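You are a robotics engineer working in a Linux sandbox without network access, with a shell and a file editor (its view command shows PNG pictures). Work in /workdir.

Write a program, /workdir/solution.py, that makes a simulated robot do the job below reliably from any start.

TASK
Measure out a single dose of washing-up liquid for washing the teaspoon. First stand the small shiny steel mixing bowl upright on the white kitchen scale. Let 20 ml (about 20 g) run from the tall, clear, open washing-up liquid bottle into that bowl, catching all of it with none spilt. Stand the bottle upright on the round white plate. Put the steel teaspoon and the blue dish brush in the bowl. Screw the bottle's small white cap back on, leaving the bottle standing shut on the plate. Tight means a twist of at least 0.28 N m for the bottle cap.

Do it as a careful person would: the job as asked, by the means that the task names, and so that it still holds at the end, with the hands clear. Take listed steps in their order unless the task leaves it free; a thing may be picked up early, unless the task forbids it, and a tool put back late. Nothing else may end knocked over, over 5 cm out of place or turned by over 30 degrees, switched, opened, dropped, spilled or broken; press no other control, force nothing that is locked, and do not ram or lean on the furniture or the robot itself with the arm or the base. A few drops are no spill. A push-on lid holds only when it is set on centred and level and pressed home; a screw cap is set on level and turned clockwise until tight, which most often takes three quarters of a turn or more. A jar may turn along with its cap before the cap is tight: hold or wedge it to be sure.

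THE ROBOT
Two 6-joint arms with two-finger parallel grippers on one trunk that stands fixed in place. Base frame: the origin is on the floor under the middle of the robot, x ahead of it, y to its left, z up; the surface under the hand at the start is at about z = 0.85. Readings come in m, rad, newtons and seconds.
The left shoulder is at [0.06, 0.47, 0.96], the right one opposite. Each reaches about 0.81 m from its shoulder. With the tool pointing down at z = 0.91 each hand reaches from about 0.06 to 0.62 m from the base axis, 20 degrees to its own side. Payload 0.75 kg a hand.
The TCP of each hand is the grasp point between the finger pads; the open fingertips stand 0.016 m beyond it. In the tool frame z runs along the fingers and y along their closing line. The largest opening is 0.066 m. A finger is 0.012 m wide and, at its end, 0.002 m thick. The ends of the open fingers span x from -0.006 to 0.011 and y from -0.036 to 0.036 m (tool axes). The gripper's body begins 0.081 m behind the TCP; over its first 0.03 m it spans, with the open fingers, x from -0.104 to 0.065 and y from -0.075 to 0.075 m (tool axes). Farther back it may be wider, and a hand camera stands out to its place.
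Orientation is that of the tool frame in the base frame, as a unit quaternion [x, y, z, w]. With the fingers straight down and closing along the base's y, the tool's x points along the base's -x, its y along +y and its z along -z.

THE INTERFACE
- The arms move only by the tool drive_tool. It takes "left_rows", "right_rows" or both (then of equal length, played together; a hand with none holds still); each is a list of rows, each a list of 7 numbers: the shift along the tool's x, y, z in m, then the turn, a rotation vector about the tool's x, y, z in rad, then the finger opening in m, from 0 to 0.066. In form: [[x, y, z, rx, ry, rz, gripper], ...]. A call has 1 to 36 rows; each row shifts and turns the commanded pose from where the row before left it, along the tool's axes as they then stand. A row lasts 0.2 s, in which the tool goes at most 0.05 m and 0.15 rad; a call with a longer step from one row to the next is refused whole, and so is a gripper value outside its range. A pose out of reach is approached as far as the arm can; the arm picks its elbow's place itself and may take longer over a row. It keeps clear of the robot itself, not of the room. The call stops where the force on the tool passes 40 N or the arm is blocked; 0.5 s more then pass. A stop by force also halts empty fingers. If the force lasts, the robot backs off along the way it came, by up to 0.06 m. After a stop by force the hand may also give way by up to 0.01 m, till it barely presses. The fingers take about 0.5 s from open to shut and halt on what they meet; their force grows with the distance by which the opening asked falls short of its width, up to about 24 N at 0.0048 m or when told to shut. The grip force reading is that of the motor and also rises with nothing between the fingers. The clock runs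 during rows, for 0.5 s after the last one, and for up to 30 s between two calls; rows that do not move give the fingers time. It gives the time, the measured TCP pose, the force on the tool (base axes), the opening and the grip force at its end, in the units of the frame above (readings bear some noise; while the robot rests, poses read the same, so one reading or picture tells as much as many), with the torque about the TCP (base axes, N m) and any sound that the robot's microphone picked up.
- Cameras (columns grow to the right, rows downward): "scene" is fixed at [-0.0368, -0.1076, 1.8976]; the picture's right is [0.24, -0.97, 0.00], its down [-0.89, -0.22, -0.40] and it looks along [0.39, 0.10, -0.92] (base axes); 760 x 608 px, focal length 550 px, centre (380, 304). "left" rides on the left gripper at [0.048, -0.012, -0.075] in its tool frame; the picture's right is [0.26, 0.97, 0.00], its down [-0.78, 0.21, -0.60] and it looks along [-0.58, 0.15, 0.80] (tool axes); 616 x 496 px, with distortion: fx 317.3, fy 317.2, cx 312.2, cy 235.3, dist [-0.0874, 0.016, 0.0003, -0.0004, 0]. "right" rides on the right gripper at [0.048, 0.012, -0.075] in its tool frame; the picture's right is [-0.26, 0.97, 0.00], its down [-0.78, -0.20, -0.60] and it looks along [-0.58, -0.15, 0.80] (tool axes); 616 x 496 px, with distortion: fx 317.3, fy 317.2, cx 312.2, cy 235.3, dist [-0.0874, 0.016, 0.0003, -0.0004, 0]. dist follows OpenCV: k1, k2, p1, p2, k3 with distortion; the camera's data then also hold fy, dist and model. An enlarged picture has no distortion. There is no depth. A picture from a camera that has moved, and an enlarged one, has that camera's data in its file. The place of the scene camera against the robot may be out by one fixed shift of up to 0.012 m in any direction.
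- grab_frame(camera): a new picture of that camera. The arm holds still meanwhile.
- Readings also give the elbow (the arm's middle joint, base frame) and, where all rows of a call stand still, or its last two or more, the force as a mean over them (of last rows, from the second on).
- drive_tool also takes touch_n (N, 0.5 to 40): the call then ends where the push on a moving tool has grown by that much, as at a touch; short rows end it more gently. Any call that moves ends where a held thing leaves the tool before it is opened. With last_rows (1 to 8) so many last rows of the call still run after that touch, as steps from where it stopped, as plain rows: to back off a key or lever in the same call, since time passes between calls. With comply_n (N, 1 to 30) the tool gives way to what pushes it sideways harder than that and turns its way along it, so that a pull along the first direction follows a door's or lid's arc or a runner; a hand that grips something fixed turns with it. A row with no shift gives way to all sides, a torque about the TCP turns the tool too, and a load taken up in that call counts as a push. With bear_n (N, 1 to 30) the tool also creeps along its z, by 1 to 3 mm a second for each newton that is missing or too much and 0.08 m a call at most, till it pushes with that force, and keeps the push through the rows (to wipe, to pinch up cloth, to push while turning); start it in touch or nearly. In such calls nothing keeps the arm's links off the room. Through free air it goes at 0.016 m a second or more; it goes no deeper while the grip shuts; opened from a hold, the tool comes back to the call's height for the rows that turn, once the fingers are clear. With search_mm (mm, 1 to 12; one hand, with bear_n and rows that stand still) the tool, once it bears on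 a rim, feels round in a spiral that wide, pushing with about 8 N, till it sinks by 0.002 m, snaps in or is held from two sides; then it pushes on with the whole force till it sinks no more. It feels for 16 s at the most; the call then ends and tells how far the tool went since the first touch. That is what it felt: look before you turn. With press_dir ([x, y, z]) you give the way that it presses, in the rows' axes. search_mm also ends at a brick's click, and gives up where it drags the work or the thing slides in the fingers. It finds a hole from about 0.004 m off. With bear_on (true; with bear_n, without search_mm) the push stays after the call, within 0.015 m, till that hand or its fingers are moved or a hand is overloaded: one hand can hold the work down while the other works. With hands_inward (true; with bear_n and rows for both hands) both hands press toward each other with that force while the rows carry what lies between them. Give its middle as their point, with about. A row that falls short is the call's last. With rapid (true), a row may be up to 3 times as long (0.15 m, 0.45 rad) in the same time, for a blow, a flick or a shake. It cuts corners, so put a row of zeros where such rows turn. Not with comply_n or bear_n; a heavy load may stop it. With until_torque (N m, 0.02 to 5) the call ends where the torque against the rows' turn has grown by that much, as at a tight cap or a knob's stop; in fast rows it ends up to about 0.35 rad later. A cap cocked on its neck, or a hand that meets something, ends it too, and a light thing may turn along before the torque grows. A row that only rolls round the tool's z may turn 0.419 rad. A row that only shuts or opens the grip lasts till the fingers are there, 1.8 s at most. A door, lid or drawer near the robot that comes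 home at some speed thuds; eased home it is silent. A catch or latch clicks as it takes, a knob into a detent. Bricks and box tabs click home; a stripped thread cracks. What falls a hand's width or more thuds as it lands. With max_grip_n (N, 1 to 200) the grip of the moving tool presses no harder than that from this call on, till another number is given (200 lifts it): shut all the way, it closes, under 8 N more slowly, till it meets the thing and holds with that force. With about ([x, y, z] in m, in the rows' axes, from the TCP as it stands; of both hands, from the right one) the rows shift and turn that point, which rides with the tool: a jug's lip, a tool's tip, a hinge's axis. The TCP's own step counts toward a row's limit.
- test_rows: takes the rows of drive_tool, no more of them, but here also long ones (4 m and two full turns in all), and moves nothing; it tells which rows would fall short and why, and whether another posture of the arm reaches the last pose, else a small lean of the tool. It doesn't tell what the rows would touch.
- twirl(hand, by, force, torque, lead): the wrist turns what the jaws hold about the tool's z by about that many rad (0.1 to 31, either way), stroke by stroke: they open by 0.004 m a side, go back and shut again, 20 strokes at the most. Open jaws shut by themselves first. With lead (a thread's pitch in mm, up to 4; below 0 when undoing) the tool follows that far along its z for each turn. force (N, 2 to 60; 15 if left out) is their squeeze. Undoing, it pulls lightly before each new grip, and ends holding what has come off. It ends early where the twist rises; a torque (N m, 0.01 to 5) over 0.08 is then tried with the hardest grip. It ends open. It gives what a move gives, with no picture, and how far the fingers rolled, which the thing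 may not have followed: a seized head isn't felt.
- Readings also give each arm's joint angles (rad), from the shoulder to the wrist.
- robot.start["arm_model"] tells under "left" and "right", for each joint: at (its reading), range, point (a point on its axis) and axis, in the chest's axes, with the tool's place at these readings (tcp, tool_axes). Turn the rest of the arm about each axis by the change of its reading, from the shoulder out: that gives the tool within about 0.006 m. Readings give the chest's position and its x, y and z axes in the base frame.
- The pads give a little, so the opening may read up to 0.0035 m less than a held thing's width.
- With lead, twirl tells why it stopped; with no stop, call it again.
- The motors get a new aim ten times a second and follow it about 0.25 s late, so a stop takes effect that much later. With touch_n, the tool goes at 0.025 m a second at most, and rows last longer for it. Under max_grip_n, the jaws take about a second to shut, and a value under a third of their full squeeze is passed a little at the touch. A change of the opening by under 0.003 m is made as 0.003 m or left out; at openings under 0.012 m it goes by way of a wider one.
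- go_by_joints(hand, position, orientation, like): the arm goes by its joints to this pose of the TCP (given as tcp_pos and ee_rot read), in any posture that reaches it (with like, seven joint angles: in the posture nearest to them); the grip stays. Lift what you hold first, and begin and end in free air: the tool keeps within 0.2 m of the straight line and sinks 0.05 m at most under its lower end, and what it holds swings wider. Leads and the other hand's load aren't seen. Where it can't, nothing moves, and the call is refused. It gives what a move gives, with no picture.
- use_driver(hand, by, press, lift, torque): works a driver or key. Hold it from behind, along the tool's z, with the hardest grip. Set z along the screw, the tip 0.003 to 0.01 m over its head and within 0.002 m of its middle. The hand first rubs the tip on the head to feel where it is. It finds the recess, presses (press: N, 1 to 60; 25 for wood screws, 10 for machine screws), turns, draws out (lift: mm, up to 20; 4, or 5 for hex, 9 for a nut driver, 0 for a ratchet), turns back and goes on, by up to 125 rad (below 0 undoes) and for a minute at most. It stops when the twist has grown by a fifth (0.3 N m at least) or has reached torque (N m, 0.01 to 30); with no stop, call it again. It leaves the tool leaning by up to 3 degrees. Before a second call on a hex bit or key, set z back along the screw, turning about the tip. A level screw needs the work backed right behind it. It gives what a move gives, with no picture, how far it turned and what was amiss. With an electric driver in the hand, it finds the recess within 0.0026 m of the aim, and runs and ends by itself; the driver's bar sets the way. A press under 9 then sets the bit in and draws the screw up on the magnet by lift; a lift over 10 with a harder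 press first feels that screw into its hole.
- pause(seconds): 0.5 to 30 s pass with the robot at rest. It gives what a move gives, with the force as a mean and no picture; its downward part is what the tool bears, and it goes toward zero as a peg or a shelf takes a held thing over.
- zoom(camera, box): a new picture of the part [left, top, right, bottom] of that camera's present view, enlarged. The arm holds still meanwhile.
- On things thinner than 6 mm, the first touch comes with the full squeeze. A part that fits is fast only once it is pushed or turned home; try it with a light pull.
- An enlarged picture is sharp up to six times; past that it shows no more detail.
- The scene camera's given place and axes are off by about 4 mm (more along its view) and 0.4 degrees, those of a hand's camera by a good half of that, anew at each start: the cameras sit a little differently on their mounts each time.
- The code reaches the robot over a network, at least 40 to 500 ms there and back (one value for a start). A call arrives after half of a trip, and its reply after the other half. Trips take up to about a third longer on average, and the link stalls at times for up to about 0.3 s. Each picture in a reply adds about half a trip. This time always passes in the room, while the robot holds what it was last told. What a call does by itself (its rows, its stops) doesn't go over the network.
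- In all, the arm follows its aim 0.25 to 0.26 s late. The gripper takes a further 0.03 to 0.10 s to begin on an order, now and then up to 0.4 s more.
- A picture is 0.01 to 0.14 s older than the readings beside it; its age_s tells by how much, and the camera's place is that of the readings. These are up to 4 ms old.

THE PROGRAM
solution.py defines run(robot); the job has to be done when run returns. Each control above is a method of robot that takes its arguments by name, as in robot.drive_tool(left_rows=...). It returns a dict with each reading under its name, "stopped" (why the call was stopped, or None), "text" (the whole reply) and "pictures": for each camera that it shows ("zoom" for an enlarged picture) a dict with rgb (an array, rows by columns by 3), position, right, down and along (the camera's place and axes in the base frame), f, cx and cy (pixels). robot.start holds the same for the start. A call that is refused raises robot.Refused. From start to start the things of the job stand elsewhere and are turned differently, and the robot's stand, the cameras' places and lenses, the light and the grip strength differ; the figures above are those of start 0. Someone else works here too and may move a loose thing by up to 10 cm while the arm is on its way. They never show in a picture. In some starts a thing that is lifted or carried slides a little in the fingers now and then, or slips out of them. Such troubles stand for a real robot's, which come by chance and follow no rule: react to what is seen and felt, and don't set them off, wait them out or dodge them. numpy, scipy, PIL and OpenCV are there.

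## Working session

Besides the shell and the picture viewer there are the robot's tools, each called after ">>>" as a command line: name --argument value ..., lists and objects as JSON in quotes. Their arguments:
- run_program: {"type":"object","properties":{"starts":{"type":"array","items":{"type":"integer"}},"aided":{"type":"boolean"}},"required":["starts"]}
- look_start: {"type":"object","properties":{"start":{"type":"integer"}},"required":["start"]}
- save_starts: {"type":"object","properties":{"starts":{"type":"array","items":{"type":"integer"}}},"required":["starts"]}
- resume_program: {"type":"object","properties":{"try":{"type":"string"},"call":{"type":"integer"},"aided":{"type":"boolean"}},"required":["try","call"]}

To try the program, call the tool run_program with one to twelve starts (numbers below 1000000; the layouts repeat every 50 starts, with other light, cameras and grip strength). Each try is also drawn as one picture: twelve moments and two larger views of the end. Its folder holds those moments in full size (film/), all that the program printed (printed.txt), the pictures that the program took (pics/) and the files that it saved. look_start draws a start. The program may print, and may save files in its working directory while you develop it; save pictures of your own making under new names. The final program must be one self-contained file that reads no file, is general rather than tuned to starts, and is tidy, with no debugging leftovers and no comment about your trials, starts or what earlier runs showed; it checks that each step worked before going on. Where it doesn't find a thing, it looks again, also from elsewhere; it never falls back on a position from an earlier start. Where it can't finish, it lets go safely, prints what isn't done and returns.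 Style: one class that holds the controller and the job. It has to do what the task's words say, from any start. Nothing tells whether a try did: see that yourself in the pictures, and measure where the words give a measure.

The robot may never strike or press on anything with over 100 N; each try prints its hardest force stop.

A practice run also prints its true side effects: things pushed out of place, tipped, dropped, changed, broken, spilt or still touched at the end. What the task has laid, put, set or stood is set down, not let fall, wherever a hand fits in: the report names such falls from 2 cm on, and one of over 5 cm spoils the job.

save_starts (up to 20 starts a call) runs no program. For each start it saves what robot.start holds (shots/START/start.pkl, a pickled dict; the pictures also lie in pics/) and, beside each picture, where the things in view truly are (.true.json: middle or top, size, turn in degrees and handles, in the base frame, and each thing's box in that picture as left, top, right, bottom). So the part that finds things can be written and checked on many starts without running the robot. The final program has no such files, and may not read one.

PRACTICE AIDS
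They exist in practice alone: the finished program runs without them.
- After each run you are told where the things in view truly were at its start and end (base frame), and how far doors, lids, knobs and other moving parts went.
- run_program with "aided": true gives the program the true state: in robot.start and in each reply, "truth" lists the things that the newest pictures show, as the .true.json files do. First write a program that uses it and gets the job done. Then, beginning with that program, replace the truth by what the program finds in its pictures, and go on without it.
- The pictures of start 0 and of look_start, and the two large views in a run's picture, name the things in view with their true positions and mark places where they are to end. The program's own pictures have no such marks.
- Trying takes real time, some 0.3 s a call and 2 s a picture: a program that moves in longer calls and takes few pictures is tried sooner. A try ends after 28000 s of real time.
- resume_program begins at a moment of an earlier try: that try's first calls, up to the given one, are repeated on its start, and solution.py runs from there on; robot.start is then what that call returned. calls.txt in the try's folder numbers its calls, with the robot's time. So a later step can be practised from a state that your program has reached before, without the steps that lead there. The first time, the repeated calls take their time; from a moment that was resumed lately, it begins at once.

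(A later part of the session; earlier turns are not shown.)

```bash
cd /workdir && cat src/a_head.py src/b_motion.py
```

```text
"""Dose 20 g of washing-up liquid into the bowl on the scale, add spoon and brush, and cap the bottle on the plate."""
import cv2
import numpy as np
from scipy.optimize import least_squares
from scipy.sparse.csgraph import dijkstra
from scipy.spatial.transform import Rotation

UP = np.array([0.0, 0.0, 1.0])
DEG = np.pi / 180
HANDS = ("left", "right")

# The arms: shoulders, link lengths, joint directions and joint ranges.
SHOULDER = {"left": np.array([0.06, 0.47, 0.96]), "right": np.array([0.06, -0.47, 0.96])}
SIDE = {"left": 1, "right": -1}
SIGN = {"left": np.array([-1.0, 1, 1, -1, 1, -1]), "right": np.ones(6)}
UPPER_ARM, UPPER_BEND, FOREARM, HAND = np.hypot(0.3, 0.06), np.arctan2(0.06, 0.3), 0.3, 0.2
LOWEST = np.array([-3.054, -1.815, 0.035, -3.054, -1.832, -3.054])
HIGHEST = np.array([3.054, 1.221, 3.106, 3.054, 2.199, 3.054])
OPEN = 0.066

# Heights and sizes of the things, in m.
COUNTER, HEADROOM = 0.85, 1.55
PAN_TOP = COUNTER + 0.018
PLATE_RADIUS, PLATE_HEIGHT, PLATE_FLOOR = 0.0995, 0.02, 0.006
BOWL_RADIUS, BOWL_HEIGHT = 0.103, 0.10
BOTTLE_HEIGHT = 0.293
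CAP_RADIUS, CAP_HEIGHT = 0.0165, 0.044

# The map of the counter: one cell a millimetre, rows toward the robot, columns to its right.
MAP_CORNER, MAP_SHAPE, CELL = np.array([0.80, 0.70]), (560, 1400), 0.001

# How far the cameras and the joints' zeros may be out: scene camera (turn, shift), then for
# each hand its six joints and its camera's mount (turn, shift).
SPREAD = np.r_[[0.007] * 3, [0.008] * 3,
               np.tile([0.007, 0.007, 0.008, 0.035, 0.035, 0.035] + [0.003] * 3 + [0.002] * 3, 2)]

# The outlines of the open fingertips in the left hand's picture (the right one's is its mirror
# image) when the camera sits as given, and their middles in the tool frame.
TIP_OUTLINES = np.array([[[122.1, 147.1], [211.3, 139.0], [209.0, 170.1], [167.6, 248.7]],
                         [[420.0, 301.9], [403.5, 215.8], [416.4, 190.4], [484.1, 228.1]]])
TIP_MIDDLES = np.array([[0.005, -0.036, 0.003], [0.005, 0.036, 0.003]])


class Job:
    """The controller of the two arms and the job that they do."""

    def __init__(self, robot):
        self.robot = robot
        self.reading = dict(robot.start)
        self.cameras = {name: self.view(name, picture) for name, picture in robot.start["pictures"].items()}
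        self.errors = np.zeros(len(SPREAD))
        self.sightings = []
        self.tips = {}
        self.marks = None
        self.command = {hand: self.read_joints(hand) for hand in HANDS}
        self.in_step = {hand: True for hand in HANDS}
        self.trim = {hand: np.zeros((2, 6)) for hand in HANDS}
        self.grip = {hand: OPEN for hand in HANDS}
        self.load = {hand: np.zeros((0, 4)) for hand in HANDS}
        self.obstacles = {"shoulders": [(x, y, 0.08, z + 0.03) for x, y, z in SHOULDER.values()]}
        self.found = {}

    # ------------------------------------------------------------------ geometry

    @staticmethod
    def turn(vector):
        return Rotation.from_rotvec(vector).as_matrix()

    @staticmethod
    def turn_vector(matrix):
        return Rotation.from_matrix(matrix).as_rotvec()

    @staticmethod
    def about_y(angle):
        c, s = np.cos(angle), np.sin(angle)
        return np.array([[c, 0, s], [0, 1, 0], [-s, 0, c]])

    @staticmethod
    def about_z(angle):
        c, s = np.cos(angle), np.sin(angle)
        return np.array([[c, -s, 0], [s, c, 0], [0, 0, 1]])

    @staticmethod
    def heading(angle):
        return np.array([np.cos(angle), np.sin(angle), 0.0])

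    @staticmethod
    def bearing(vector):
        return np.arctan2(vector[1], vector[0])

    @staticmethod
    def wrap(angle, period=2 * np.pi):
        return (angle + period / 2) % period - period / 2

    @staticmethod
    def at_height(point, z):
        return np.array([point[0], point[1], z])

    @staticmethod
    def apart(a, b):
        return float(np.hypot(a[0] - b[0], a[1] - b[1]))

    def tool(self, azimuth, pitch, roll=0.0):
        """Tool axes with the fingers along the azimuth, pitched down; without roll the camera is underneath."""
        return self.about_z(azimuth) @ self.about_y(np.pi / 2 + pitch) @ self.about_z(roll)

    # ------------------------------------------------------------------ the arm's model

    def links(self, hand, q):
        """Elbow, wrist, TCP and tool axes at the joint angles q."""
        q = q * SIGN[hand]
        swing = self.about_z(q[0])
        elbow = SHOULDER[hand] + UPPER_ARM * swing @ self.about_y(q[1] + UPPER_BEND)[:, 2]
        axes = swing @ self.about_y(q[1] + q[2])
        wrist = elbow + FOREARM * axes[:, 2]
        axes = axes @ self.about_z(q[3]) @ self.about_y(q[4]) @ self.about_z(q[5])
        return elbow, wrist, wrist + HAND * axes[:, 2], axes

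    def forward(self, hand, q):
        return self.links(hand, q)[2:]

    def postures(self, hand, point, axes, margin=0.03):
        """The joint angles, at most two sets, that bring the tool to a pose."""
        wrist = point - HAND * axes[:, 2] - SHOULDER[hand]
        far = np.linalg.norm(wrist)
        if not 0.1 < far < UPPER_ARM + FOREARM - 0.0005:
            return []
        swing, slant = self.bearing(wrist), np.arccos(wrist[2] / far)
        upper = slant - np.arccos((UPPER_ARM ** 2 + far ** 2 - FOREARM ** 2) / (2 * UPPER_ARM * far)) - UPPER_BEND
        fore = slant + np.arccos((FOREARM ** 2 + far ** 2 - UPPER_ARM ** 2) / (2 * FOREARM * far))
        rest = (self.about_z(swing) @ self.about_y(fore)).T @ axes
        first, bend = np.arctan2(rest[1, 2], rest[0, 2]), np.arccos(np.clip(rest[2, 2], -1, 1))
        last = np.arctan2(rest[2, 1], -rest[2, 0])
        wrists = ((first, bend, last), (self.wrap(first + np.pi), -bend, self.wrap(last + np.pi)))
        both = [np.array([swing, upper, fore - upper, *angles]) * SIGN[hand] for angles in wrists]
        return [q for q in both if self.slack(hand, q) > margin]

    def slack(self, hand, q):
        """How far the nearest joint is from the end of its range."""
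        read = q - self.zeros(hand)
        return min((read - LOWEST).min(), (HIGHEST - read).min())

    def zeros(self, hand, errors=None):
        """What has to be added to the joint readings to give the true angles."""
        first = 6 + 12 * HANDS.index(hand)
        return (self.errors if errors is None else errors)[first:first + 6]

    def read_joints(self, hand):
        return np.array(self.reading[hand + "_joint angles"], float)[[0, 1, 3, 4, 5, 6]]

    def joints(self, hand):
        return self.read_joints(hand) + self.zeros(hand)

    def pose(self, hand):
        """Where the tool truly is."""
        point, axes = self.forward(hand, self.joints(hand))
        return point + self.reading[hand + "_tcp_pos"] - self.forward(hand, self.read_joints(hand))[0], axes

    def gap(self, hand):
        return self.reading[hand + "_finger_gap"]

    def play(self, hand, q):
        """How far each joint stays off its command when it was last moved upward (row 0) or downward (row 1)."""
        elbow, wrist, point, _ = self.links(hand, q)
        outward = self.heading(q[0] * SIGN[hand][0])
        torque = outward @ (8.1 * elbow + 9.2 * wrist + 3.1 * point - 20.4 * SHOULDER[hand])
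        usual = [[-2, 1.6 * torque - 6.5, -3, -3.6, -5, -4], [3, 4.2 * torque + 15, 14, 3.9, 5, 4]]
        return np.array(usual) / 1000 + self.trim[hand]

    # ------------------------------------------------------------------ paths

    def trace(self, hand, poses, q=None, step=0.02, turn=0.1):
        """Joint angles, one set a row, along straight lines through the poses; None if the arm can't follow."""
        q = self.joints(hand) if q is None else q
        start, path = self.forward(hand, q), []
        for point, axes in poses:
            twist = self.turn_vector(start[1].T @ axes)
            count = int(max(np.linalg.norm(point - start[0]) / step, np.linalg.norm(twist) / turn)) + 1
            for share in np.arange(1, count + 1) / count:
                choices = self.postures(hand, start[0] + share * (point - start[0]), start[1] @ self.turn(share * twist), 0.01)
                if not choices:
                    return None
                nearest = min(choices, key=lambda choice: np.abs(choice - q).max())
                if np.abs(nearest - q).max() > 0.9:
                    return None
                path += self.sweep(q, nearest, 0.2)
                q = nearest
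            start = point, axes
        return path

    @staticmethod
    def sweep(start, end, step=0.1):
        """Joint angles, one set a row, along a straight line in joint space."""
        count = int(np.abs((end - start) / step).max()) + 1
        return [start + (end - start) * (k + 1) / count for k in range(count)]

    def body(self, hand, q):
        """Balls (x, y, z, radius) that fill the arm, the gripper and what it holds; the fingertips come first."""
        elbow, wrist, point, axes = self.links(hand, q)
        half = max(self.grip[hand], 0.02) / 2
        fingers = [[0.002, s * (half + out), z, radius] for out, z, radius in
                   ((0.002, 0.01, 0.007), (0.008, -0.02, 0.012), (0.016, -0.05, 0.018)) for s in (-1, 1)]
        housing = [[0, -0.055, -0.092, 0.024], [0, 0.055, -0.092, 0.024], [0, 0, -0.11, 0.04], [0, 0, -0.16, 0.04],
                   [0.045, 0, -0.095, 0.03], [-0.07, 0, -0.105, 0.036]]
        balls = np.vstack([fingers, housing, self.load[hand]])
        balls[:, :3] = point + balls[:, :3] @ axes.T
        arm = [[*(wrist + share * (elbow - wrist)), 0.04] for share in np.linspace(0, 1, 6)]
        return np.vstack([balls, arm])

    def clearances(self, hand, path, ignore=()):
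        """At each posture of a path, the room between the arm and the counter, the things and the other arm."""
        balls = np.array([self.body(hand, q) for q in path])
        x, y, z, radius = np.moveaxis(balls, -1, 0)
        room = [HEADROOM - z] + ([] if "counter" in ignore else [z - COUNTER])
        posts = [post for name in self.obstacles if name not in ignore for post in self.obstacles[name]]
        room += [np.hypot((np.hypot(x - a, y - b) - across).clip(0), (z - top).clip(0)) for a, b, across, top in posts]
        other = HANDS[1 - HANDS.index(hand)]
        room += [np.linalg.norm(balls[..., :3] - ball[:3], axis=2) - ball[3] - 0.02 for ball in self.body(other, self.joints(other))]
        return (np.min(room, axis=0) - radius).min(1)

    def clearance(self, hand, path, ignore=()):
        return self.clearances(hand, path, ignore).min()

    def route(self, hand, goal):
        """The shortest free path to a posture through a net of withdrawn and raised postures."""
        start = self.joints(hand)
        nodes, chance = [start, goal], np.random.default_rng(0)
        for q in (start, goal):
            point, axes = self.forward(hand, q)
            inward = -self.heading(self.bearing(point - SHOULDER[hand]))
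            for shift in (0.05 * UP, 0.1 * UP + 0.05 * inward, -0.05 * axes[:, 2], 0.03 * UP - 0.1 * axes[:, 2],
                          0.06 * UP + 0.14 * inward):
                nodes += (self.trace(hand, [(point + shift, axes)], q, 0.05) or [])[-1:]
        for share in chance.uniform(0, 1, 90):
            bend = chance.uniform([-0.7, -0.8, -0.9, -0.3, -0.5, 0], [0.7, 0.15, 0.3, 0.3, 0.5, 0])
            nodes.append(start + share * (goal - start) + chance.uniform(0.2, 1) * bend * ([1, 1, 1, 0, 0, 0] if len(self.load[hand]) else 1))
        room = np.array([min(self.clearance(hand, [q]), 0.035) * (self.slack(hand, q) > 0) for q in nodes])
        room[2:][room[2:] < min(0.03, *room[:2])] = -np.inf
        pace = np.array([0.06, 0.06, 0.07, 0.13, 0.12, 0.14]) * (0.7 if len(self.load[hand]) else 1)
        nodes = np.array(nodes)
        cost = 3 + np.linalg.norm((nodes[:, None] - nodes) / pace, axis=2)
        cost[np.isinf(room)] = cost[:, np.isinf(room)] = 0
        free = {}
        for _ in range(600):
            before = dijkstra(cost, indices=0, return_predecessors=True)[1]
            if before[1] < 0:
                break
            way = [1]
            while way[0]:
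                way.insert(0, before[way[0]])
            for a, b in zip(way, way[1:]):
                if (a, b) not in free:
                    path = self.sweep(nodes[a], nodes[b], pace)
                    ends = np.minimum(room[a] + 0.003 * np.arange(len(path)), room[b] + 0.003 * np.arange(len(path))[::-1])
                    if (self.clearances(hand, path) < np.minimum(ends - 0.004, 0.03)).any():
                        cost[a, b] = cost[b, a] = 0
                        break
                    free[a, b] = path
            else:
                return [q for edge in zip(way, way[1:]) for q in free[edge]]
        raise RuntimeError(f"the {hand} arm has no free way")

    # ------------------------------------------------------------------ moving

    def ask(self, control, **arguments):
        reply = getattr(self.robot, control)(**arguments)
        self.reading.update(reply)
        return reply

    def rows(self, hand, start, end):
        """The rows that take the commanded pose from one set of joint angles to another."""
        (point, axes), (to_point, to_axes) = self.forward(hand, start), self.forward(hand, end)
        shift, twist = axes.T @ (to_point - point), self.turn_vector(axes.T @ to_axes)
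        if np.linalg.norm(shift) < 0.049 and np.linalg.norm(twist) < 0.148:
            return [[*map(float, shift), *map(float, twist), float(self.grip[hand])]]
        return self.rows(hand, start, (start + end) / 2) + self.rows(hand, (start + end) / 2, end)

    def drive(self, hand, path, free=True, caution=1.0):
        """Follow a path of true joint angles, commanding past each joint's play. In free air, learn that play."""
        if not self.in_step[hand]:
            self.fall_in_step(hand)
        last = self.read_joints(hand)
        begin, behind, rows = last, last - self.command[hand], []
        moved = np.zeros(6)
        for q in path:
            aim = q - self.zeros(hand)
            change, play = aim - last, self.play(hand, q)
            behind = behind + (np.where(change > 0, *play) - behind) * caution * (1 - np.exp(-np.abs(change) / 0.002))
            moved = np.where(change * moved >= 0, moved + change, change)
            command = np.clip(aim - behind, LOWEST + 0.002, HIGHEST - 0.002)
            rows += self.rows(hand, self.command[hand], command)
            self.command[hand], last = command, aim
        for first in range(0, len(rows), 36):
            stopped = self.ask("drive_tool", **{hand + "_rows": rows[first:first + 36]})["stopped"]
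            if stopped:
                self.in_step[hand] = False
                return stopped
        if free:
            now = self.read_joints(hand)
            miss = now - self.command[hand] - np.where(moved > 0, *self.play(hand, path[-1]))
            for joint in np.nonzero((np.abs(moved) > 0.003) & (np.abs(now - begin) > 0.002))[0]:
                self.trim[hand][int(moved[joint] < 0), joint] += 0.6 * np.clip(miss[joint], -0.02, 0.02)
        return None

    def fall_in_step(self, hand):
        """After a stop the commanded pose is unknown: command one outright that leaves the arm where it is."""
        read = self.read_joints(hand)
        command = np.clip(read - self.play(hand, read).mean(0), LOWEST + 0.01, HIGHEST - 0.01)
        point, axes = self.forward(hand, command)
        self.ask("go_by_joints", hand=hand, position=point.tolist(), like=np.insert(command, 2, 0).tolist(),
                 orientation=Rotation.from_matrix(axes).as_quat().tolist())
        self.command[hand], self.in_step[hand] = command, True

    def settle(self, hand, point, axes, within=0.0015):
        """Take out what is left of the tool's error, sparing the sticky shoulder where the other joints can do it."""
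        def error(pose):
            return np.r_[point - pose[0], 0.12 * self.turn_vector(axes @ pose[1].T)]

        for _ in range(8):
            off = error(self.pose(hand))
            if np.linalg.norm(off[:3]) < within and np.linalg.norm(off[3:]) < 1.3 * within:
                return
            q = self.joints(hand)
            here = error(self.forward(hand, q))
            slopes = np.array([here - error(self.forward(hand, q + 1e-4 * joint)) for joint in np.eye(6)]).T / 1e-4
            effort = np.array([0.02, 0.03, 0.03, 0.02, 0.02, 0.02])
            change = np.linalg.solve(slopes.T @ slopes + np.diag(effort ** 2), slopes.T @ off)
            if abs(change[1]) < 0.005:
                effort[1] = 10
                change = np.linalg.solve(slopes.T @ slopes + np.diag(effort ** 2), slopes.T @ off)
            if self.drive(hand, [q + change], caution=0.85):
                return

    def move(self, hand, *poses, step=0.02, within=None, free=True):
        """Take the tool along straight lines through the poses."""
        path = self.trace(hand, poses, step=step)
        if path is None:
            raise RuntimeError(f"the {hand} arm can't follow its line")
        self.follow(hand, path, free)
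        if within:
            self.settle(hand, *poses[-1], within)

    def travel(self, hand, goal, within=None):
        """Take the arm to a posture through free air."""
        self.follow(hand, self.route(hand, goal))
        if np.abs(self.joints(hand) - goal)[3:].max() > 0.3:
            self.in_step[hand] = False
            self.follow(hand, self.route(hand, goal))
        if within:
            self.settle(hand, *self.forward(hand, goal), within)

    def follow(self, hand, path, free=True):
        stopped = self.drive(hand, path, free)
        if stopped:
            raise RuntimeError(f"the {hand} arm was stopped: {stopped}")

    def fingers(self, hand, opening, **options):
        self.grip[hand] = float(np.clip(opening, 0, OPEN))
        self.ask("drive_tool", **{hand + "_rows": [[0, 0, 0, 0, 0, 0, self.grip[hand]]] * 2}, **options)

    def park(self, hand):
        """Hold the hand beside its shoulder, out of the scene camera's way."""
        point = np.array([0.2, 0.63 * SIDE[hand], 1.16])
        self.travel(hand, self.postures(hand, point, self.tool(0.85 * SIDE[hand], 90 * DEG))[0])
```

```bash
cd /workdir && cat src/c_camera.py
```

```text
    # ------------------------------------------------------------------ cameras

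    def view(self, camera, picture):
        """A picture with its camera's data and the arm's posture."""
        return dict(picture, camera=camera, q=None if camera == "scene" else self.read_joints(camera),
                    position=np.array(picture["position"], float),
                    axes=np.array([picture[name] for name in ("right", "down", "along")], float).T)

    def corrected(self, view, errors=None):
        """The view with its camera where it truly is."""
        errors = self.errors if errors is None else errors
        if view["camera"] == "scene":
            return dict(view, position=view["position"] + errors[3:6], axes=self.turn(errors[:3]) @ view["axes"])
        hand = view["camera"]
        mount = errors[12 + 12 * HANDS.index(hand):][:6]
        point, axes = self.forward(hand, view["q"])
        true_point, true_axes = self.forward(hand, view["q"] + self.zeros(hand, errors))
        return dict(view, position=true_point + true_axes @ (axes.T @ (view["position"] - point) + mount[3:]),
                    axes=true_axes @ self.turn(mount[:3]) @ axes.T @ view["axes"])

    @staticmethod
    def project(view, points):
        """The pixels at which points show."""
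        local = (np.asarray(points) - view["position"]) @ view["axes"]
        x, y = (local[..., k] / np.maximum(local[..., 2], 1e-3) for k in (0, 1))
        if view.get("dist") is not None:
            k1, k2, p1, p2, k3 = view["dist"]
            r = np.minimum(x * x + y * y, 4)
            scale = 1 + r * (k1 + r * (k2 + r * k3))
            x, y = x * scale + 2 * p1 * x * y + p2 * (r + 2 * x * x), y * scale + p1 * (r + 2 * y * y) + 2 * p2 * x * y
        return np.stack([view["cx"] + view["f"] * x, view["cy"] + view.get("fy", view["f"]) * y], -1)

    @staticmethod
    def inside(view, pixels, border=1):
        height, width = view["rgb"].shape[:2]
        return ((pixels > border) & (pixels < [width - 1 - border, height - 1 - border])).all(-1)

    def sample(self, view, points, image=None):
        """The picture's colours at a grid of points, and which of them are in view."""
        pixels = self.project(view, points).astype(np.float32)
        image = view["rgb"] if image is None else image
        return cv2.remap(image, pixels, None, cv2.INTER_LINEAR, borderMode=cv2.BORDER_REPLICATE), self.inside(view, pixels)

    def grab(self, camera):
        if camera != "scene":
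            self.ask("pause", seconds=0.5)
        return self.view(camera, self.ask("grab_frame", camera=camera)["pictures"][camera])

    def enlarge(self, view, point, reach):
        """A new, enlarged picture by the view's camera of all within reach of a point."""
        placed = self.corrected(view)
        size = np.array(view["rgb"].shape[1::-1], float)
        half = reach * view["f"] / max((point - placed["position"]) @ placed["axes"][:, 2], 0.02)
        half = size * np.clip(half / size[1], 1 / 14, 0.49)
        middle = np.clip(self.project(placed, point), half + 1, size - half - 1)
        reply = self.ask("zoom", camera=view["camera"], box=[*(middle - half).tolist(), *(middle + half).tolist()])
        return self.view(view["camera"], reply["pictures"]["zoom"])

    # ------------------------------------------------------------------ calibration by the water marks on the counter

    @staticmethod
    def map_points(rows, columns):
        return np.stack([MAP_CORNER[0] - CELL * rows, MAP_CORNER[1] - CELL * columns, COUNTER + 0.0 * rows], -1)

    def on_counter(self, points, errors=None):
        """Where points of the map, which is drawn with the scene camera as given, truly lie."""
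        errors = self.errors if errors is None else errors
        eye = self.cameras["scene"]["position"] + errors[3:6]
        rays = (points - self.cameras["scene"]["position"]) @ self.turn(errors[:3]).T
        return eye + rays * (COUNTER - eye[2]) / rays[..., 2:]

    def faint_marks(self, view, points):
        """The faint bright marks that the view shows at a grid of points, and where it shows bare counter."""
        image, seen = self.sample(view, points)
        height = view["position"][2] - COUNTER
        seen &= ((points - view["position"]) ** 2).sum(-1) < 0.0035 * height * view["f"]
        grey = image.mean(-1, dtype=np.float32)
        level = np.log(grey + 8)
        marks = cv2.GaussianBlur(level, (0, 0), 1.2) - cv2.GaussianBlur(level, (0, 0), 4)
        other = ~seen | (marks < -0.06) | (marks > 0.16) | (grey < 35)
        bare = cv2.dilate(other.astype(np.uint8), cv2.getStructuringElement(cv2.MORPH_ELLIPSE, (19, 19))) == 0
        return marks * bare, bare

    def draw_map(self):
        """Map the marks on the counter from enlarged pictures of the scene camera."""
        points = self.map_points(*np.indices(MAP_SHAPE))
        self.marks, known = np.zeros(MAP_SHAPE, np.float32), np.zeros(MAP_SHAPE, bool)
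        whole = self.grab("scene")
        tiles = [self.enlarge(whole, np.array([0.5, y, COUNTER]), 0.235) for y in (-0.48, 0.48, -0.16, 0.16)]
        for view in tiles + [whole]:
            marks, bare = self.faint_marks(view, points)
            self.marks[bare & ~known] = marks[bare & ~known]
            known |= bare

    def match_marks(self, view, reach, most):
        """For the clearest marks in a view: their cells, and how well they fit the map at each shift within reach."""
        half = 11
        marks, bare = self.faint_marks(view, self.on_counter(self.map_points(*np.indices(MAP_SHAPE))))
        strength = cv2.GaussianBlur(np.maximum(marks, 0) ** 2, (0, 0), 4)
        peaks = (strength == cv2.dilate(strength, np.ones((17, 17)))) & (strength > 0.006 ** 2)
        cells = np.argwhere(peaks & (cv2.blur(bare.astype(np.float32), (2 * half + 1,) * 2) > 0.8))
        cells = cells[np.argsort(-strength[tuple(cells.T)])[:most]]
        padded, patches, span = np.pad(self.marks, reach + half), np.pad(marks, half), 2 * (reach + half) + 1
        grain = np.random.default_rng(0).normal(0, 0.002, (span, span)).astype(np.float32)
        fits = [cv2.matchTemplate(padded[i:i + span, j:j + span] + grain, patches[i:i + 2 * half + 1, j:j + 2 * half + 1],
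                                  cv2.TM_CCOEFF_NORMED) for i, j in cells]
        return cells, np.array(fits)

    def nudged(self, view, change):
        return dict(view, position=view["position"] + change[3:], axes=self.turn(change[:3]) @ view["axes"])

    def rough_fit(self, view, spread, reach):
        """The turn and shift of a hand's camera that lays most of the marks in its view on marks of the map."""
        cells, fits = self.match_marks(view, reach, 45)
        if len(cells) < 5:
            return None
        widened = np.array([cv2.dilate(fit, np.ones((7, 7))) for fit in fits])
        peaks = np.argwhere((fits == widened) & (fits > 0.55))
        peaks = peaks[np.argsort(-fits[tuple(peaks.T)])[:4 * len(cells)]]
        if len(peaks) < 4:
            return None
        rays = self.map_points(*cells.T) - view["position"]
        motions = [np.cross(axis, rays) for axis in np.eye(3)] + [axis + 0 * rays for axis in np.eye(3)]
        slopes = np.stack([(m - rays * m[:, 2:] / rays[:, 2:])[:, :2] for m in motions], -1) * spread / CELL
        triples = peaks[np.random.default_rng(0).integers(len(peaks), size=(30000, 3))]
        a, b = slopes[triples[..., 0]].reshape(-1, 6, 6) / 1.5, (reach - triples[..., 1:]).reshape(-1, 6, 1) / 1.5
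        guesses = np.linalg.solve(a.transpose(0, 2, 1) @ a + np.eye(6), a.transpose(0, 2, 1) @ b)[..., 0]
        shifts = np.rint(reach - np.einsum("nij,kj->kni", slopes, guesses)).astype(int)
        within = ((shifts >= 0) & (shifts <= 2 * reach)).all(-1)
        shifts = shifts.clip(0, 2 * reach)
        agreement = (widened[np.arange(len(cells)), shifts[..., 0], shifts[..., 1]] - 0.45).clip(0) * within
        return guesses[np.argmax(agreement.sum(1) - 0.02 * (guesses ** 2).sum(1))] * spread

    def register(self, view):
        """Pixels of a hand's picture and the points of the map that they show, or None."""
        placed = self.corrected(view)
        known = sum(sighting[0]["camera"] == view["camera"] for sighting in self.sightings) >= 3
        spread = np.repeat([0.015, 0.004] if known else [0.05, 0.012], 3)
        change = self.rough_fit(placed, spread, 25 if known else 70)
        if change is None:
            return None
        for reach in (9, 4):
            pixels, cells = [], []
            for cell, fit in zip(*self.match_marks(self.nudged(placed, change), reach, 70)):
                i, j = np.unravel_index(fit.argmax(), fit.shape)
                if fit[i, j] > 0.6 and 0 < min(i, j) and max(i, j) < 2 * reach:
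                    fine = [0.5 * (a - c) / (a - 2 * b + c) for a, b, c in (fit[i - 1:i + 2, j], fit[i, j - 1:j + 2])]
                    pixels.append(self.project(self.nudged(placed, change), self.on_counter(self.map_points(*cell))))
                    cells.append(cell + np.add([i, j], fine) - reach)
            if len(cells) < 7:
                return None
            pixels, points = np.array(pixels), self.map_points(*np.transpose(cells))

            def misses(change):
                return self.project(self.nudged(placed, change), self.on_counter(points)) - pixels

            change = least_squares(lambda c: np.r_[2 * misses(c).ravel(), 0.3 * c / spread], change, loss="cauchy",
                                   x_scale=spread).x
        good = np.linalg.norm(misses(change), axis=1) < 1.2
        return (pixels[good], points[good]) if good.sum() >= max(7, 0.7 * len(good)) else None

    def note_fingertips(self, view):
        """Add up how well the open fingertips' outlines fit a hand's picture at each shift."""
        hand, level = view["camera"], np.log(view["rgb"].mean(-1, dtype=np.float32) + 30)
        shifts = np.mgrid[-22:22.1:0.5, -22:22.1:0.5].reshape(2, -1).T
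        mirror, fits = np.array([SIDE[hand], 1]), []
        for outline in TIP_OUTLINES:
            sides = np.diff(outline, axis=0)
            points = (outline[:-1] + np.linspace(0.08, 0.92, 14)[:, None, None] * sides).reshape(-1, 2)
            outward = np.tile(0.8 * sides[:, ::-1] * [1, -1] / np.linalg.norm(sides, axis=1)[:, None], (14, 1))
            centre = np.array([view["cx"], 0])
            out, within = (cv2.remap(level, ((points + step - centre) * mirror + centre + shifts[:, None]).astype(np.float32),
                                     None, cv2.INTER_LINEAR) for step in (outward, -outward))
            fits.append(np.minimum(out - within, 0.8).mean(1))
        total = fits + self.tips.get(hand, {"total": np.zeros(1)})["total"]
        self.tips[hand] = {"total": total, "shifts": shifts[total.argmax(1)], "view": dict(view, rgb=None)}

    def tip_misses(self, hand, errors):
        """How far the fingertips show from where they would with these errors, in pixels."""
        view, middles = self.tips[hand]["view"], TIP_MIDDLES * [1, SIDE[hand], 1]
        point, axes = self.forward(hand, view["q"])
        true_point, true_axes = self.forward(hand, view["q"] + self.zeros(hand, errors))
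        shown = self.project(view, point + middles @ axes.T) + self.tips[hand]["shifts"]
        return (self.project(self.corrected(view, errors), true_point + middles @ true_axes.T) - shown).ravel()

    def mark_misses(self, sighting, errors):
        view, pixels, points = sighting
        return (self.project(self.corrected(view, errors), self.on_counter(points, errors)) - pixels).ravel()

    def learn_from(self, view):
        """Refine the cameras' places and the joints' zeros with a hand's picture. Tells whether it was of use."""
        match = self.register(view)
        if match is None:
            return False
        sightings = self.sightings + [(dict(view, rgb=None), *match)]

        def misses(errors):
            pixels = [self.mark_misses(sighting, errors) for sighting in sightings]
            pixels += [self.tip_misses(hand, errors) for hand in self.tips]
            return np.r_[1.5 * np.concatenate(pixels), errors / SPREAD]

        errors = least_squares(misses, self.errors, x_scale=SPREAD, loss="soft_l1", f_scale=2, max_nfev=12).x
        if np.abs(self.mark_misses(sightings[-1], errors)).mean() > 0.9 or np.abs(errors / SPREAD).max() > 4.5:
            return False
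        self.sightings, self.errors = sightings, errors
        return True

    def look(self, camera):
        """A new picture; that of a hand also serves to refine the calibration."""
        view = self.grab(camera)
        if camera != "scene":
            self.learn_from(view)
        return view

    def foreseen(self, hand, q):
        """The view, without its picture, that a hand's camera has at the true joint angles q."""
        view = self.cameras[hand]
        (point, axes), (to_point, to_axes) = self.forward(hand, view["q"]), self.forward(hand, q - self.zeros(hand))
        return dict(view, q=q - self.zeros(hand), axes=to_axes @ axes.T @ view["axes"],
                    position=to_point + to_axes @ axes.T @ (view["position"] - point))

    def telling(self, sighting):
        """What a sighting tells about the errors, as an information matrix in units of their spread."""
        here = self.mark_misses(sighting, self.errors)
        slopes = np.array([self.mark_misses(sighting, self.errors + 0.01 * step) - here for step in np.diag(SPREAD)]) / 0.01
        return slopes @ slopes.T / (0.1 + 0.01 * len(here))

    def stations(self, hand):
        """Postures in free air from which a hand's camera has many marks in view, with what each would tell."""
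        strength = cv2.GaussianBlur(np.maximum(self.marks, 0) ** 2, (0, 0), 4)
        peaks = (strength == cv2.dilate(strength, np.ones((17, 17)))) & (strength > 0.009 ** 2)
        rough = cv2.dilate((np.abs(self.marks) > 0.008).astype(np.float32), np.ones((3, 3)))
        marks = self.map_points(*np.nonzero(peaks & (cv2.blur(rough, (45, 45)) < 0.4)))
        chance, found = np.random.default_rng(0), []
        for x, y, z, azimuth, pitch, roll in chance.uniform([0.28, 0.15, 1.06, -1.8, 0.7, -2.2], [0.56, 0.55, 1.24, 0.4, 1.7, 2.2], (500, 6)):
            axes = self.tool(azimuth * SIDE[hand], pitch, roll)
            for q in self.postures(hand, np.array([x, y * SIDE[hand], z]), axes, 0.15):
                view = self.foreseen(hand, q)
                pixels, rays = self.project(view, marks), marks - view["position"]
                far = np.linalg.norm(rays, axis=1)
                between_fingers = np.abs(pixels[:, 0] - view["cx"]) < 30 + 0.25 * pixels[:, 1]
                seen = self.inside(view, pixels, 15) & (between_fingers | (pixels[:, 1] < 135))
                seen &= (far < 0.52) & (rays[:, 0] > -0.2 * far)
                if q[4] > 0.3 and abs(q[3]) < 1.4 and seen.sum() >= 10 and self.clearance(hand, [q]) > 0.04:
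                    found.append((seen.sum(), q, (view, pixels[seen], marks[seen])))
        found.sort(key=lambda station: -station[0])
        return [(q, self.telling(sighting)) for _, q, sighting in found[:60]]

    def calibrate(self, hand):
        """Look at the counter from the most telling postures until four pictures have fitted the map."""
        self.note_fingertips(self.grab(hand))
        stations, used = self.stations(hand), 0
        for _ in range(min(10, len(stations))):
            known = sum(map(self.telling, self.sightings), np.eye(len(SPREAD)))
            gains = [np.linalg.slogdet(known + tells)[1] - 0.7 * np.abs(q - self.joints(hand)).max() for q, tells in stations]
            self.travel(hand, stations.pop(int(np.argmax(gains)))[0])
            view = self.grab(hand)
            self.note_fingertips(view)
            used += self.learn_from(view)
            if used == 4:
                break
        if used < 2:
            raise RuntimeError(f"the {hand} camera's place can't be found")
```

```bash
cd /workdir && cat dev/hooks.py dev/off.py dev/x2.py dev/x3.py dev/x4.py dev/x5.py mo.py
```

```text
import pickle, time, os, json
np.set_printoptions(precision=4, suppress=True, linewidth=220)
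class Dev(Job):
    def __init__(s, robot, state=None):
        s.lf=open('log.txt','w'); s.nv=0; s.truth={}; s.t0=time.time(); s.ncall=0
        if state:
            s.robot=robot; s.reading=dict(robot.start); s.restore('/workdir/runs/'+state+'.pkl')
            if not hasattr(s,'cameras'):
                st=pickle.load(open('/workdir/shots/5/start.pkl','rb')); s.reading=st; s.cameras={n:Job.view(s,n,p) for n,p in st['pictures'].items()}; s.reading=dict(robot.start)
        else: super().__init__(robot); s.note_truth(robot.start)
    @property
    def sc(s): return s.cameras['scene']
    def log(s,*a):
        print('[%d %.1f r%.0f]'%(s.ncall,s.reading['time_s'],time.time()-s.t0),*a,file=s.lf); s.lf.flush()
    def note_truth(s,o):
        t=o.get('truth') or []
        if isinstance(t,dict): t=t.get('things',[])
        s.now={a['name']:a for a in t}; s.truth.update(s.now)
    def ask(s,control,**k):
        o=super().ask(control,**k); s.ncall+=1
        if control in('grab_frame','zoom'): s.note_truth(o)
        extra={a:b for a,b in k.items() if not a.endswith('rows') and a not in('position','orientation','like','box','camera')}
        if o.get('stopped') or (extra and control not in('go_by_joints','pause')): s.log('   call',control,extra,'stopped:',o.get('stopped'),'|',' ; '.join(l for l in o['text'].split('\n') if not l.startswith(('left_','right_','time_s','chest','truth')))[:400])
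        return o
    def view(s,camera,picture):
        v=super().view(camera,picture); s.nv+=1; v['n']=s.nv
        if picture is (s.robot.start.get('pictures') or {}).get(camera): return v
        pickle.dump(dict(view=v,errors=s.errors.copy(),truth=getattr(s,'now',None),all=dict(getattr(s,'truth',{})),found=dict(s.found),reading={k:a for k,a in s.reading.items() if k not in('pictures','arm_model','text','truth')}),open('v%03d_%s.pkl'%(s.ncall,camera),'wb'))
        return v
    def state(s,h,aim=None):
        p,R=s.pose(h); L=s.reading
        e='' if aim is None else 'err %s %s'%(((p-aim[0])*1e3).round(1),(s.turn_vector(R@aim[1].T)/DEG).round(1))
        return '%s p %s %s q %s F %s T %s gap %.4f %.0f'%(h[0],p,e,s.joints(h).round(2),L[h+'_wrist_force'],L[h+'_ft_torque'],L[h+'_finger_gap'],L[h+'_grasp_force'])
    def drive(s,h,path,*a,**k):
        r=super().drive(h,path,*a,**k); s.log('  drive',len(path),s.state(h,s.forward(h,path[-1]))); return r
    def fingers(s,h,o,**k):
        super().fingers(h,o,**k); s.log('  fingers',o,s.state(h))
    def learn_from(s,v):
        t=time.time(); r=super().learn_from(v); e=s.errors; k=6+12*HANDS.index(v['camera'])
        s.log('learn',v['camera'],r,[(len(a[1]),round(float(np.abs(s.mark_misses(a,e)).mean()),2)) for a in s.sightings[-4:]] if r else '','scene',(e[:3]/DEG).round(2),(e[3:6]*1e3).round(1),'zeros',(e[k:k+6]/DEG).round(2),'mount',(e[k+6:k+9]/DEG).round(2),(e[k+9:k+12]*1e3).round(1),'%.1fs'%(time.time()-t)); return r
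    def T(s,name):
        return next(v for k,v in s.truth.items() if k==name)
    def tr(s,name,cam='scene'):
        s.grab(cam); t=s.now.get(name); s.log('TRUTH',{k:v for k,v in (t or {}).items() if k not in('size',)}); return t
    def save(s,name):
        d={k:v for k,v in s.__dict__.items() if k not in('robot','lf','reading','t0')}
        pickle.dump(d,open('state_%s.pkl'%name,'wb')); s.log('SAVED',name,'at call',s.ncall)
    def restore(s,path):
        s.__dict__.update(pickle.load(open(path,'rb')))
"""offline helpers: a Job without a robot"""
import sys,glob,pickle,numpy as np,cv2,os,time
sys.path.insert(0,'/workdir')
from tools_mont import load,truth,mont
src=''.join(open(f).read() for f in sorted(glob.glob('/workdir/src/[a-y]_*.py')))
open('/workdir/tmp/core_mod.py','w').write(src); sys.path.insert(0,'/workdir/tmp')
from core_mod import *
np.set_printoptions(precision=4, suppress=True, linewidth=220)
class NoRobot:
    class Refused(Exception): pass
    def __init__(s,start): s.start=start
def job(i=0): return Job(NoRobot(load(i)))
def P(f): return pickle.load(open(f,'rb'))
def show(im,name='m'): cv2.imwrite('/workdir/tmp/%s.png'%name,np.ascontiguousarray(im[...,::-1] if im.ndim==3 else im))
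def lower(s,h,p,R,above,below,step=0.004,lag=0.0045):
    s.move(h,(p+above*UP,R),step=0.01)
    for d in np.arange(above-step,-below-1e-6,-step):
        s.move(h,(p+d*UP,R),free=False)
        if s.pose(h)[0][2]-(p[2]+d)>lag: return True
    return False
def run(robot):
    s=Dev(robot); B='washing-up liquid bottle'
    b=s.T(B)['centre']; s.obstacles['bottle']=[(b[0],b[1],0.045,1.145)]
    b=s.T('steel mixing bowl')['centre']; s.obstacles['bowl']=[(b[0],b[1],0.105,0.95)]
    for h in HANDS: s.park(h)
    s.scene=s.grab('scene'); s.draw_map()
    for h in HANDS[::-1]: s.calibrate(h); s.park(h)
    s.save('cal'); h='right'
    for i in range(2):
        t=s.tr(B); c=np.array(t['centre']); rad=s.bearing(c-SHOULDER[h]); az=rad+s.wrap(t['yaw']*DEG-rad,np.pi)
        R=s.tool(az,0); p=s.at_height(c,1.0)+0.004*R[:,2]
        s.obstacles['bottle']=[(c[0]+k*np.cos(az),c[1]+k*np.sin(az),0.023,1.145) for k in (-.02,0,.02)]
        s.travel(h,[q for q in s.postures(h,p-0.1*R[:,2],R) if q[4]<0][0],0.002)
    s.look(h); s.enlarge(s.scene,c,0.2)
    s.move(h,(p,R),step=0.012,within=0.0015); s.tr(B); s.fingers(h,0); s.tr(B); s.grab(h)
    s.move(h,(p+0.05*UP,R),step=0.012); s.tr(B); del s.obstacles['bottle']
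    pl=np.array(s.T('side plate')['centre']); az=s.bearing(pl-SHOULDER[h])+20*DEG; R=s.tool(az,0); p=s.at_height(pl,1.009)+0.004*R[:,2]
    s.move(h,(p+0.05*UP,R),step=0.015,within=0.002); s.tr(B)
    s.log('touch',lower(s,h,p,R,0.016,0.016)); s.tr(B)
    s.move(h,s.pose(h),free=False); s.fingers(h,OPEN); s.tr(B); s.move(h,(p-0.11*R[:,2],R),step=0.015); t=s.tr(B); c=np.array(t['centre'])
    s.obstacles['bottle']=[(c[0]+k*np.cos(az),c[1]+k*np.sin(az),0.023,1.155) for k in (-.02,0,.02)]
    s.save('plate')
    cap=np.array(s.T('kitchen scale pan')['top'])+[0,-0.3,0]; s.log('cap',s.truth.get('bottle cap'))
    az=s.bearing(cap-SHOULDER[h]); R=s.tool(az,75*DEG); p=s.at_height(cap,0.869)
    s.travel(h,s.postures(h,p+0.06*UP,R)[0],0.002); s.look(h); s.log('cap',s.truth.get('bottle cap')); s.enlarge(s.scene,cap,0.08)
    s.move(h,(p,R),step=0.01,within=0.001); s.grab(h); s.fingers(h,0); s.grab(h); s.move(h,(p+0.06*UP,R)); s.grab(h)
    az=s.bearing(c-SHOULDER[h]); R=s.tool(az,75*DEG); p=s.at_height(c,t['foot_top_z'][1]+0.019)
    s.travel(h,s.postures(h,p+0.03*UP,R)[0],0.001); v=s.look(h); s.enlarge(v,p-0.01*UP,0.05); s.enlarge(s.scene,p,0.06); s.tr(B)
    s.save('hover')
def lower(s,h,p,R,above,below,step=0.004,lag=0.0045):
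    s.move(h,(p+above*UP,R),step=0.01)
    for d in np.arange(above-step,-below-1e-6,-step):
        s.move(h,(p+d*UP,R),free=False)
        if s.pose(h)[0][2]-(p[2]+d)>lag: return True
    return False
def run(robot):
    s=Dev(robot,'010_start5/state_cal'); B='washing-up liquid bottle'; h='right'
    s.obstacles['shoulders']=[(x,y,0.08,z+0.03) for x,y,z in SHOULDER.values()]
    cap=np.array(s.T('kitchen scale pan')['top'])+[0,-0.3,0]
    az=s.bearing(cap-SHOULDER[h]); R=s.tool(az+0.3,72*DEG); p=s.at_height(cap,0.869)
    s.log('clear',s.clearance(h,[s.postures(h,p,R)[0]],['counter']))
    s.travel(h,s.postures(h,p+0.06*UP,R)[0],0.002); s.look(h); s.log('cap',s.truth.get('bottle cap')); s.enlarge(s.sc,cap,0.08)
    s.move(h,(p,R),step=0.01,within=0.001); s.grab(h); s.fingers(h,0); s.grab(h); s.move(h,(p+0.05*UP,R)); s.tr('bottle cap',h)
    cap=np.array([0.44,-0.49,0.869]); R=s.tool(0,72*DEG); p=cap
    s.move(h,(p+0.04*UP,R)); s.look(h); s.log('touch',lower(s,h,p,R,0.006,0.008,0.002,0.002)); s.fingers(h,OPEN); s.move(h,(p+0.07*UP,R)); s.look(h); s.log('cap',s.truth.get('bottle cap'))
    for i in range(1):
        t=s.tr(B); c=np.array(t['centre']); rad=s.bearing(c-SHOULDER[h]); az=rad+s.wrap(t['yaw']*DEG-rad,np.pi)
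        R=s.tool(az,0); p=s.at_height(c,1.0)+0.004*R[:,2]
        s.obstacles['bottle']=[(c[0]+k*np.cos(az),c[1]+k*np.sin(az),0.023,1.145) for k in (-.02,0,.02)]
        s.travel(h,[q for q in s.postures(h,p-0.1*R[:,2],R) if q[4]<0][0],0.002)
    s.move(h,(p,R),step=0.012,within=0.0015); s.fingers(h,0)
    s.move(h,(p+0.05*UP,R),step=0.012); del s.obstacles['bottle']
    pl=np.array(s.T('side plate')['centre']); az=s.bearing(pl-SHOULDER[h])+20*DEG; R=s.tool(az,0); p=s.at_height(pl,1.005)+0.004*R[:,2]
    s.move(h,(p+0.05*UP,R),step=0.015)
    s.log('touch',lower(s,h,p,R,0.008,0.016))
    s.fingers(h,OPEN); s.move(h,(p-0.11*R[:,2],R),step=0.015); t=s.tr(B); c=np.array(t['centre'])
    s.obstacles['bottle']=[(c[0]+k*np.cos(az),c[1]+k*np.sin(az),0.023,1.15) for k in (-.02,0,.02)]
    s.save('plate')
    cap=np.array(s.truth['bottle cap']['centre']); R=s.tool(0,90*DEG); p=s.at_height(cap,0.869)
    s.travel(h,s.postures(h,p+0.06*UP,R)[0],0.002); s.look(h); s.log('cap',s.truth.get('bottle cap'))
    s.move(h,(p,R),step=0.01,within=0.001); s.fingers(h,0); s.grab(h); s.move(h,(p+0.06*UP,R)); s.tr('bottle cap',h)
    az=s.bearing(c-SHOULDER[h]); R=s.tool(az,90*DEG); p=s.at_height(c,t['foot_top_z'][1]+0.019)
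    s.travel(h,s.postures(h,p+0.02*UP,R)[0],0.001); v=s.look(h); s.enlarge(v,p-0.01*UP,0.05); s.enlarge(s.sc,p,0.06); s.tr(B); s.tr('bottle cap',h)
    s.save('hover')
def both(s):
    s.grab('right'); a=s.now.get('bottle cap',{}); b=s.now.get('washing-up liquid bottle',{})
    if not b: s.grab('scene'); b=s.now.get('washing-up liquid bottle',{})
    s.log('TRUTH cap',[a.get(k) for k in('centre','yaw','tilt','foot_top_z')],'bottle',[b.get(k) for k in('centre','yaw','tilt','foot_top_z')])
    return a,b
def run(robot):
    s=Dev(robot,'012_start5/state_hover'); B='washing-up liquid bottle'; h='right'
    c=np.array(s.T(B)['centre']); az=s.bearing(c-SHOULDER[h]); R=s.tool(az,90*DEG,-2.6); p=s.at_height(c,1.169)
    s.move(h,(p+0.02*UP,s.tool(az,90*DEG,-1.3)),(p+0.02*UP,R),within=0.001)
    for off in ((0.0025,0),(0,0.0015),(0,0)):
        s.move(h,(p+0.008*UP,R),step=0.005); s.move(h,(p+0.003*UP,R),step=0.005,within=0.001); a,b=both(s)
        d=np.array(b['centre'])+[*off,0]-a['centre']; p=s.at_height(s.pose(h)[0]+d,1.169)
        s.settle(h,p+0.003*UP,R,0.0007); s.log('OFF',off); both(s); s.enlarge(s.grab(h),p-0.015*UP,0.03)
        for d in np.arange(0,-0.03,-0.003):
            s.move(h,(p+d*UP,R),free=False)
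            if s.pose(h)[0][2]-p[2]-d>0.003: break
        both(s)
    s.save('on')
    if s.pose(h)[0][2]>1.165: return
    for i in range(7):
        o=s.ask('drive_tool',right_rows=[[0,0,0,0,0,0.1,0]]*7,bear_n=6,until_torque=0.45); s.log(s.state(h)); a,b=both(s)
        if o['stopped'] or a['tilt']>10: break
def both(s):
    s.grab('right'); a=s.now.get('bottle cap',{}); b=s.now.get('washing-up liquid bottle',{})
    if not b: s.grab('scene'); b=s.now.get('washing-up liquid bottle',{})
    s.log('TRUTH cap',[a.get(k) for k in('centre','yaw','tilt')],'bottle',[b.get(k) for k in('centre','yaw','tilt')],'rel',(a['yaw']-b['yaw'])%180)
    return a,b
def run(robot):
    s=Dev(robot,'014_start5/state_on'); B='washing-up liquid bottle'; h='right'; s.ncall=210
    s.ask('drive_tool',right_rows=[[0,0,0,0,0,0,0]]*2+[[0,0,0,0,0,0,0.045]]*3+[[0,0,0,0,0,-0.3,0.045]]*8); s.log(s.state(h)); both(s)
    s.fingers(h,0); both(s)
    for n in (12,20,30):
        o=s.ask('drive_tool',right_rows=[[0,0,0,0,0,0,0]]*15,bear_n=n,bear_on=True); s.log(s.state(h)); both(s)
        for i in range(3):
            o=s.ask('drive_tool',right_rows=[[0,0,0,0,0,0.03,0]]*5,bear_n=n,bear_on=True); s.log(s.state(h)); a,b=both(s)
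            if o['stopped'] or a['tilt']>10: return
#!/usr/bin/env python3
import sys, cv2, numpy as np, os
cols=int(sys.argv[1]); sc=float(sys.argv[2]); ims=[]
for f in sys.argv[3:]:
    im=cv2.imread(f); im=cv2.resize(im,None,fx=sc,fy=sc,interpolation=cv2.INTER_AREA if sc<1 else cv2.INTER_CUBIC)
    cv2.putText(im,os.path.basename(f)[:-4],(4,14),0,0.5,(0,255,255),1); ims.append(im)
h=max(i.shape[0] for i in ims); w=max(i.shape[1] for i in ims); rows=(len(ims)+cols-1)//cols
M=np.zeros((rows*h,cols*w,3),np.uint8)
for k,im in enumerate(ims): M[k//cols*h:k//cols*h+im.shape[0],k%cols*w:k%cols*w+im.shape[1]]=im
cv2.imwrite('/workdir/tmp/m.png',M)
```

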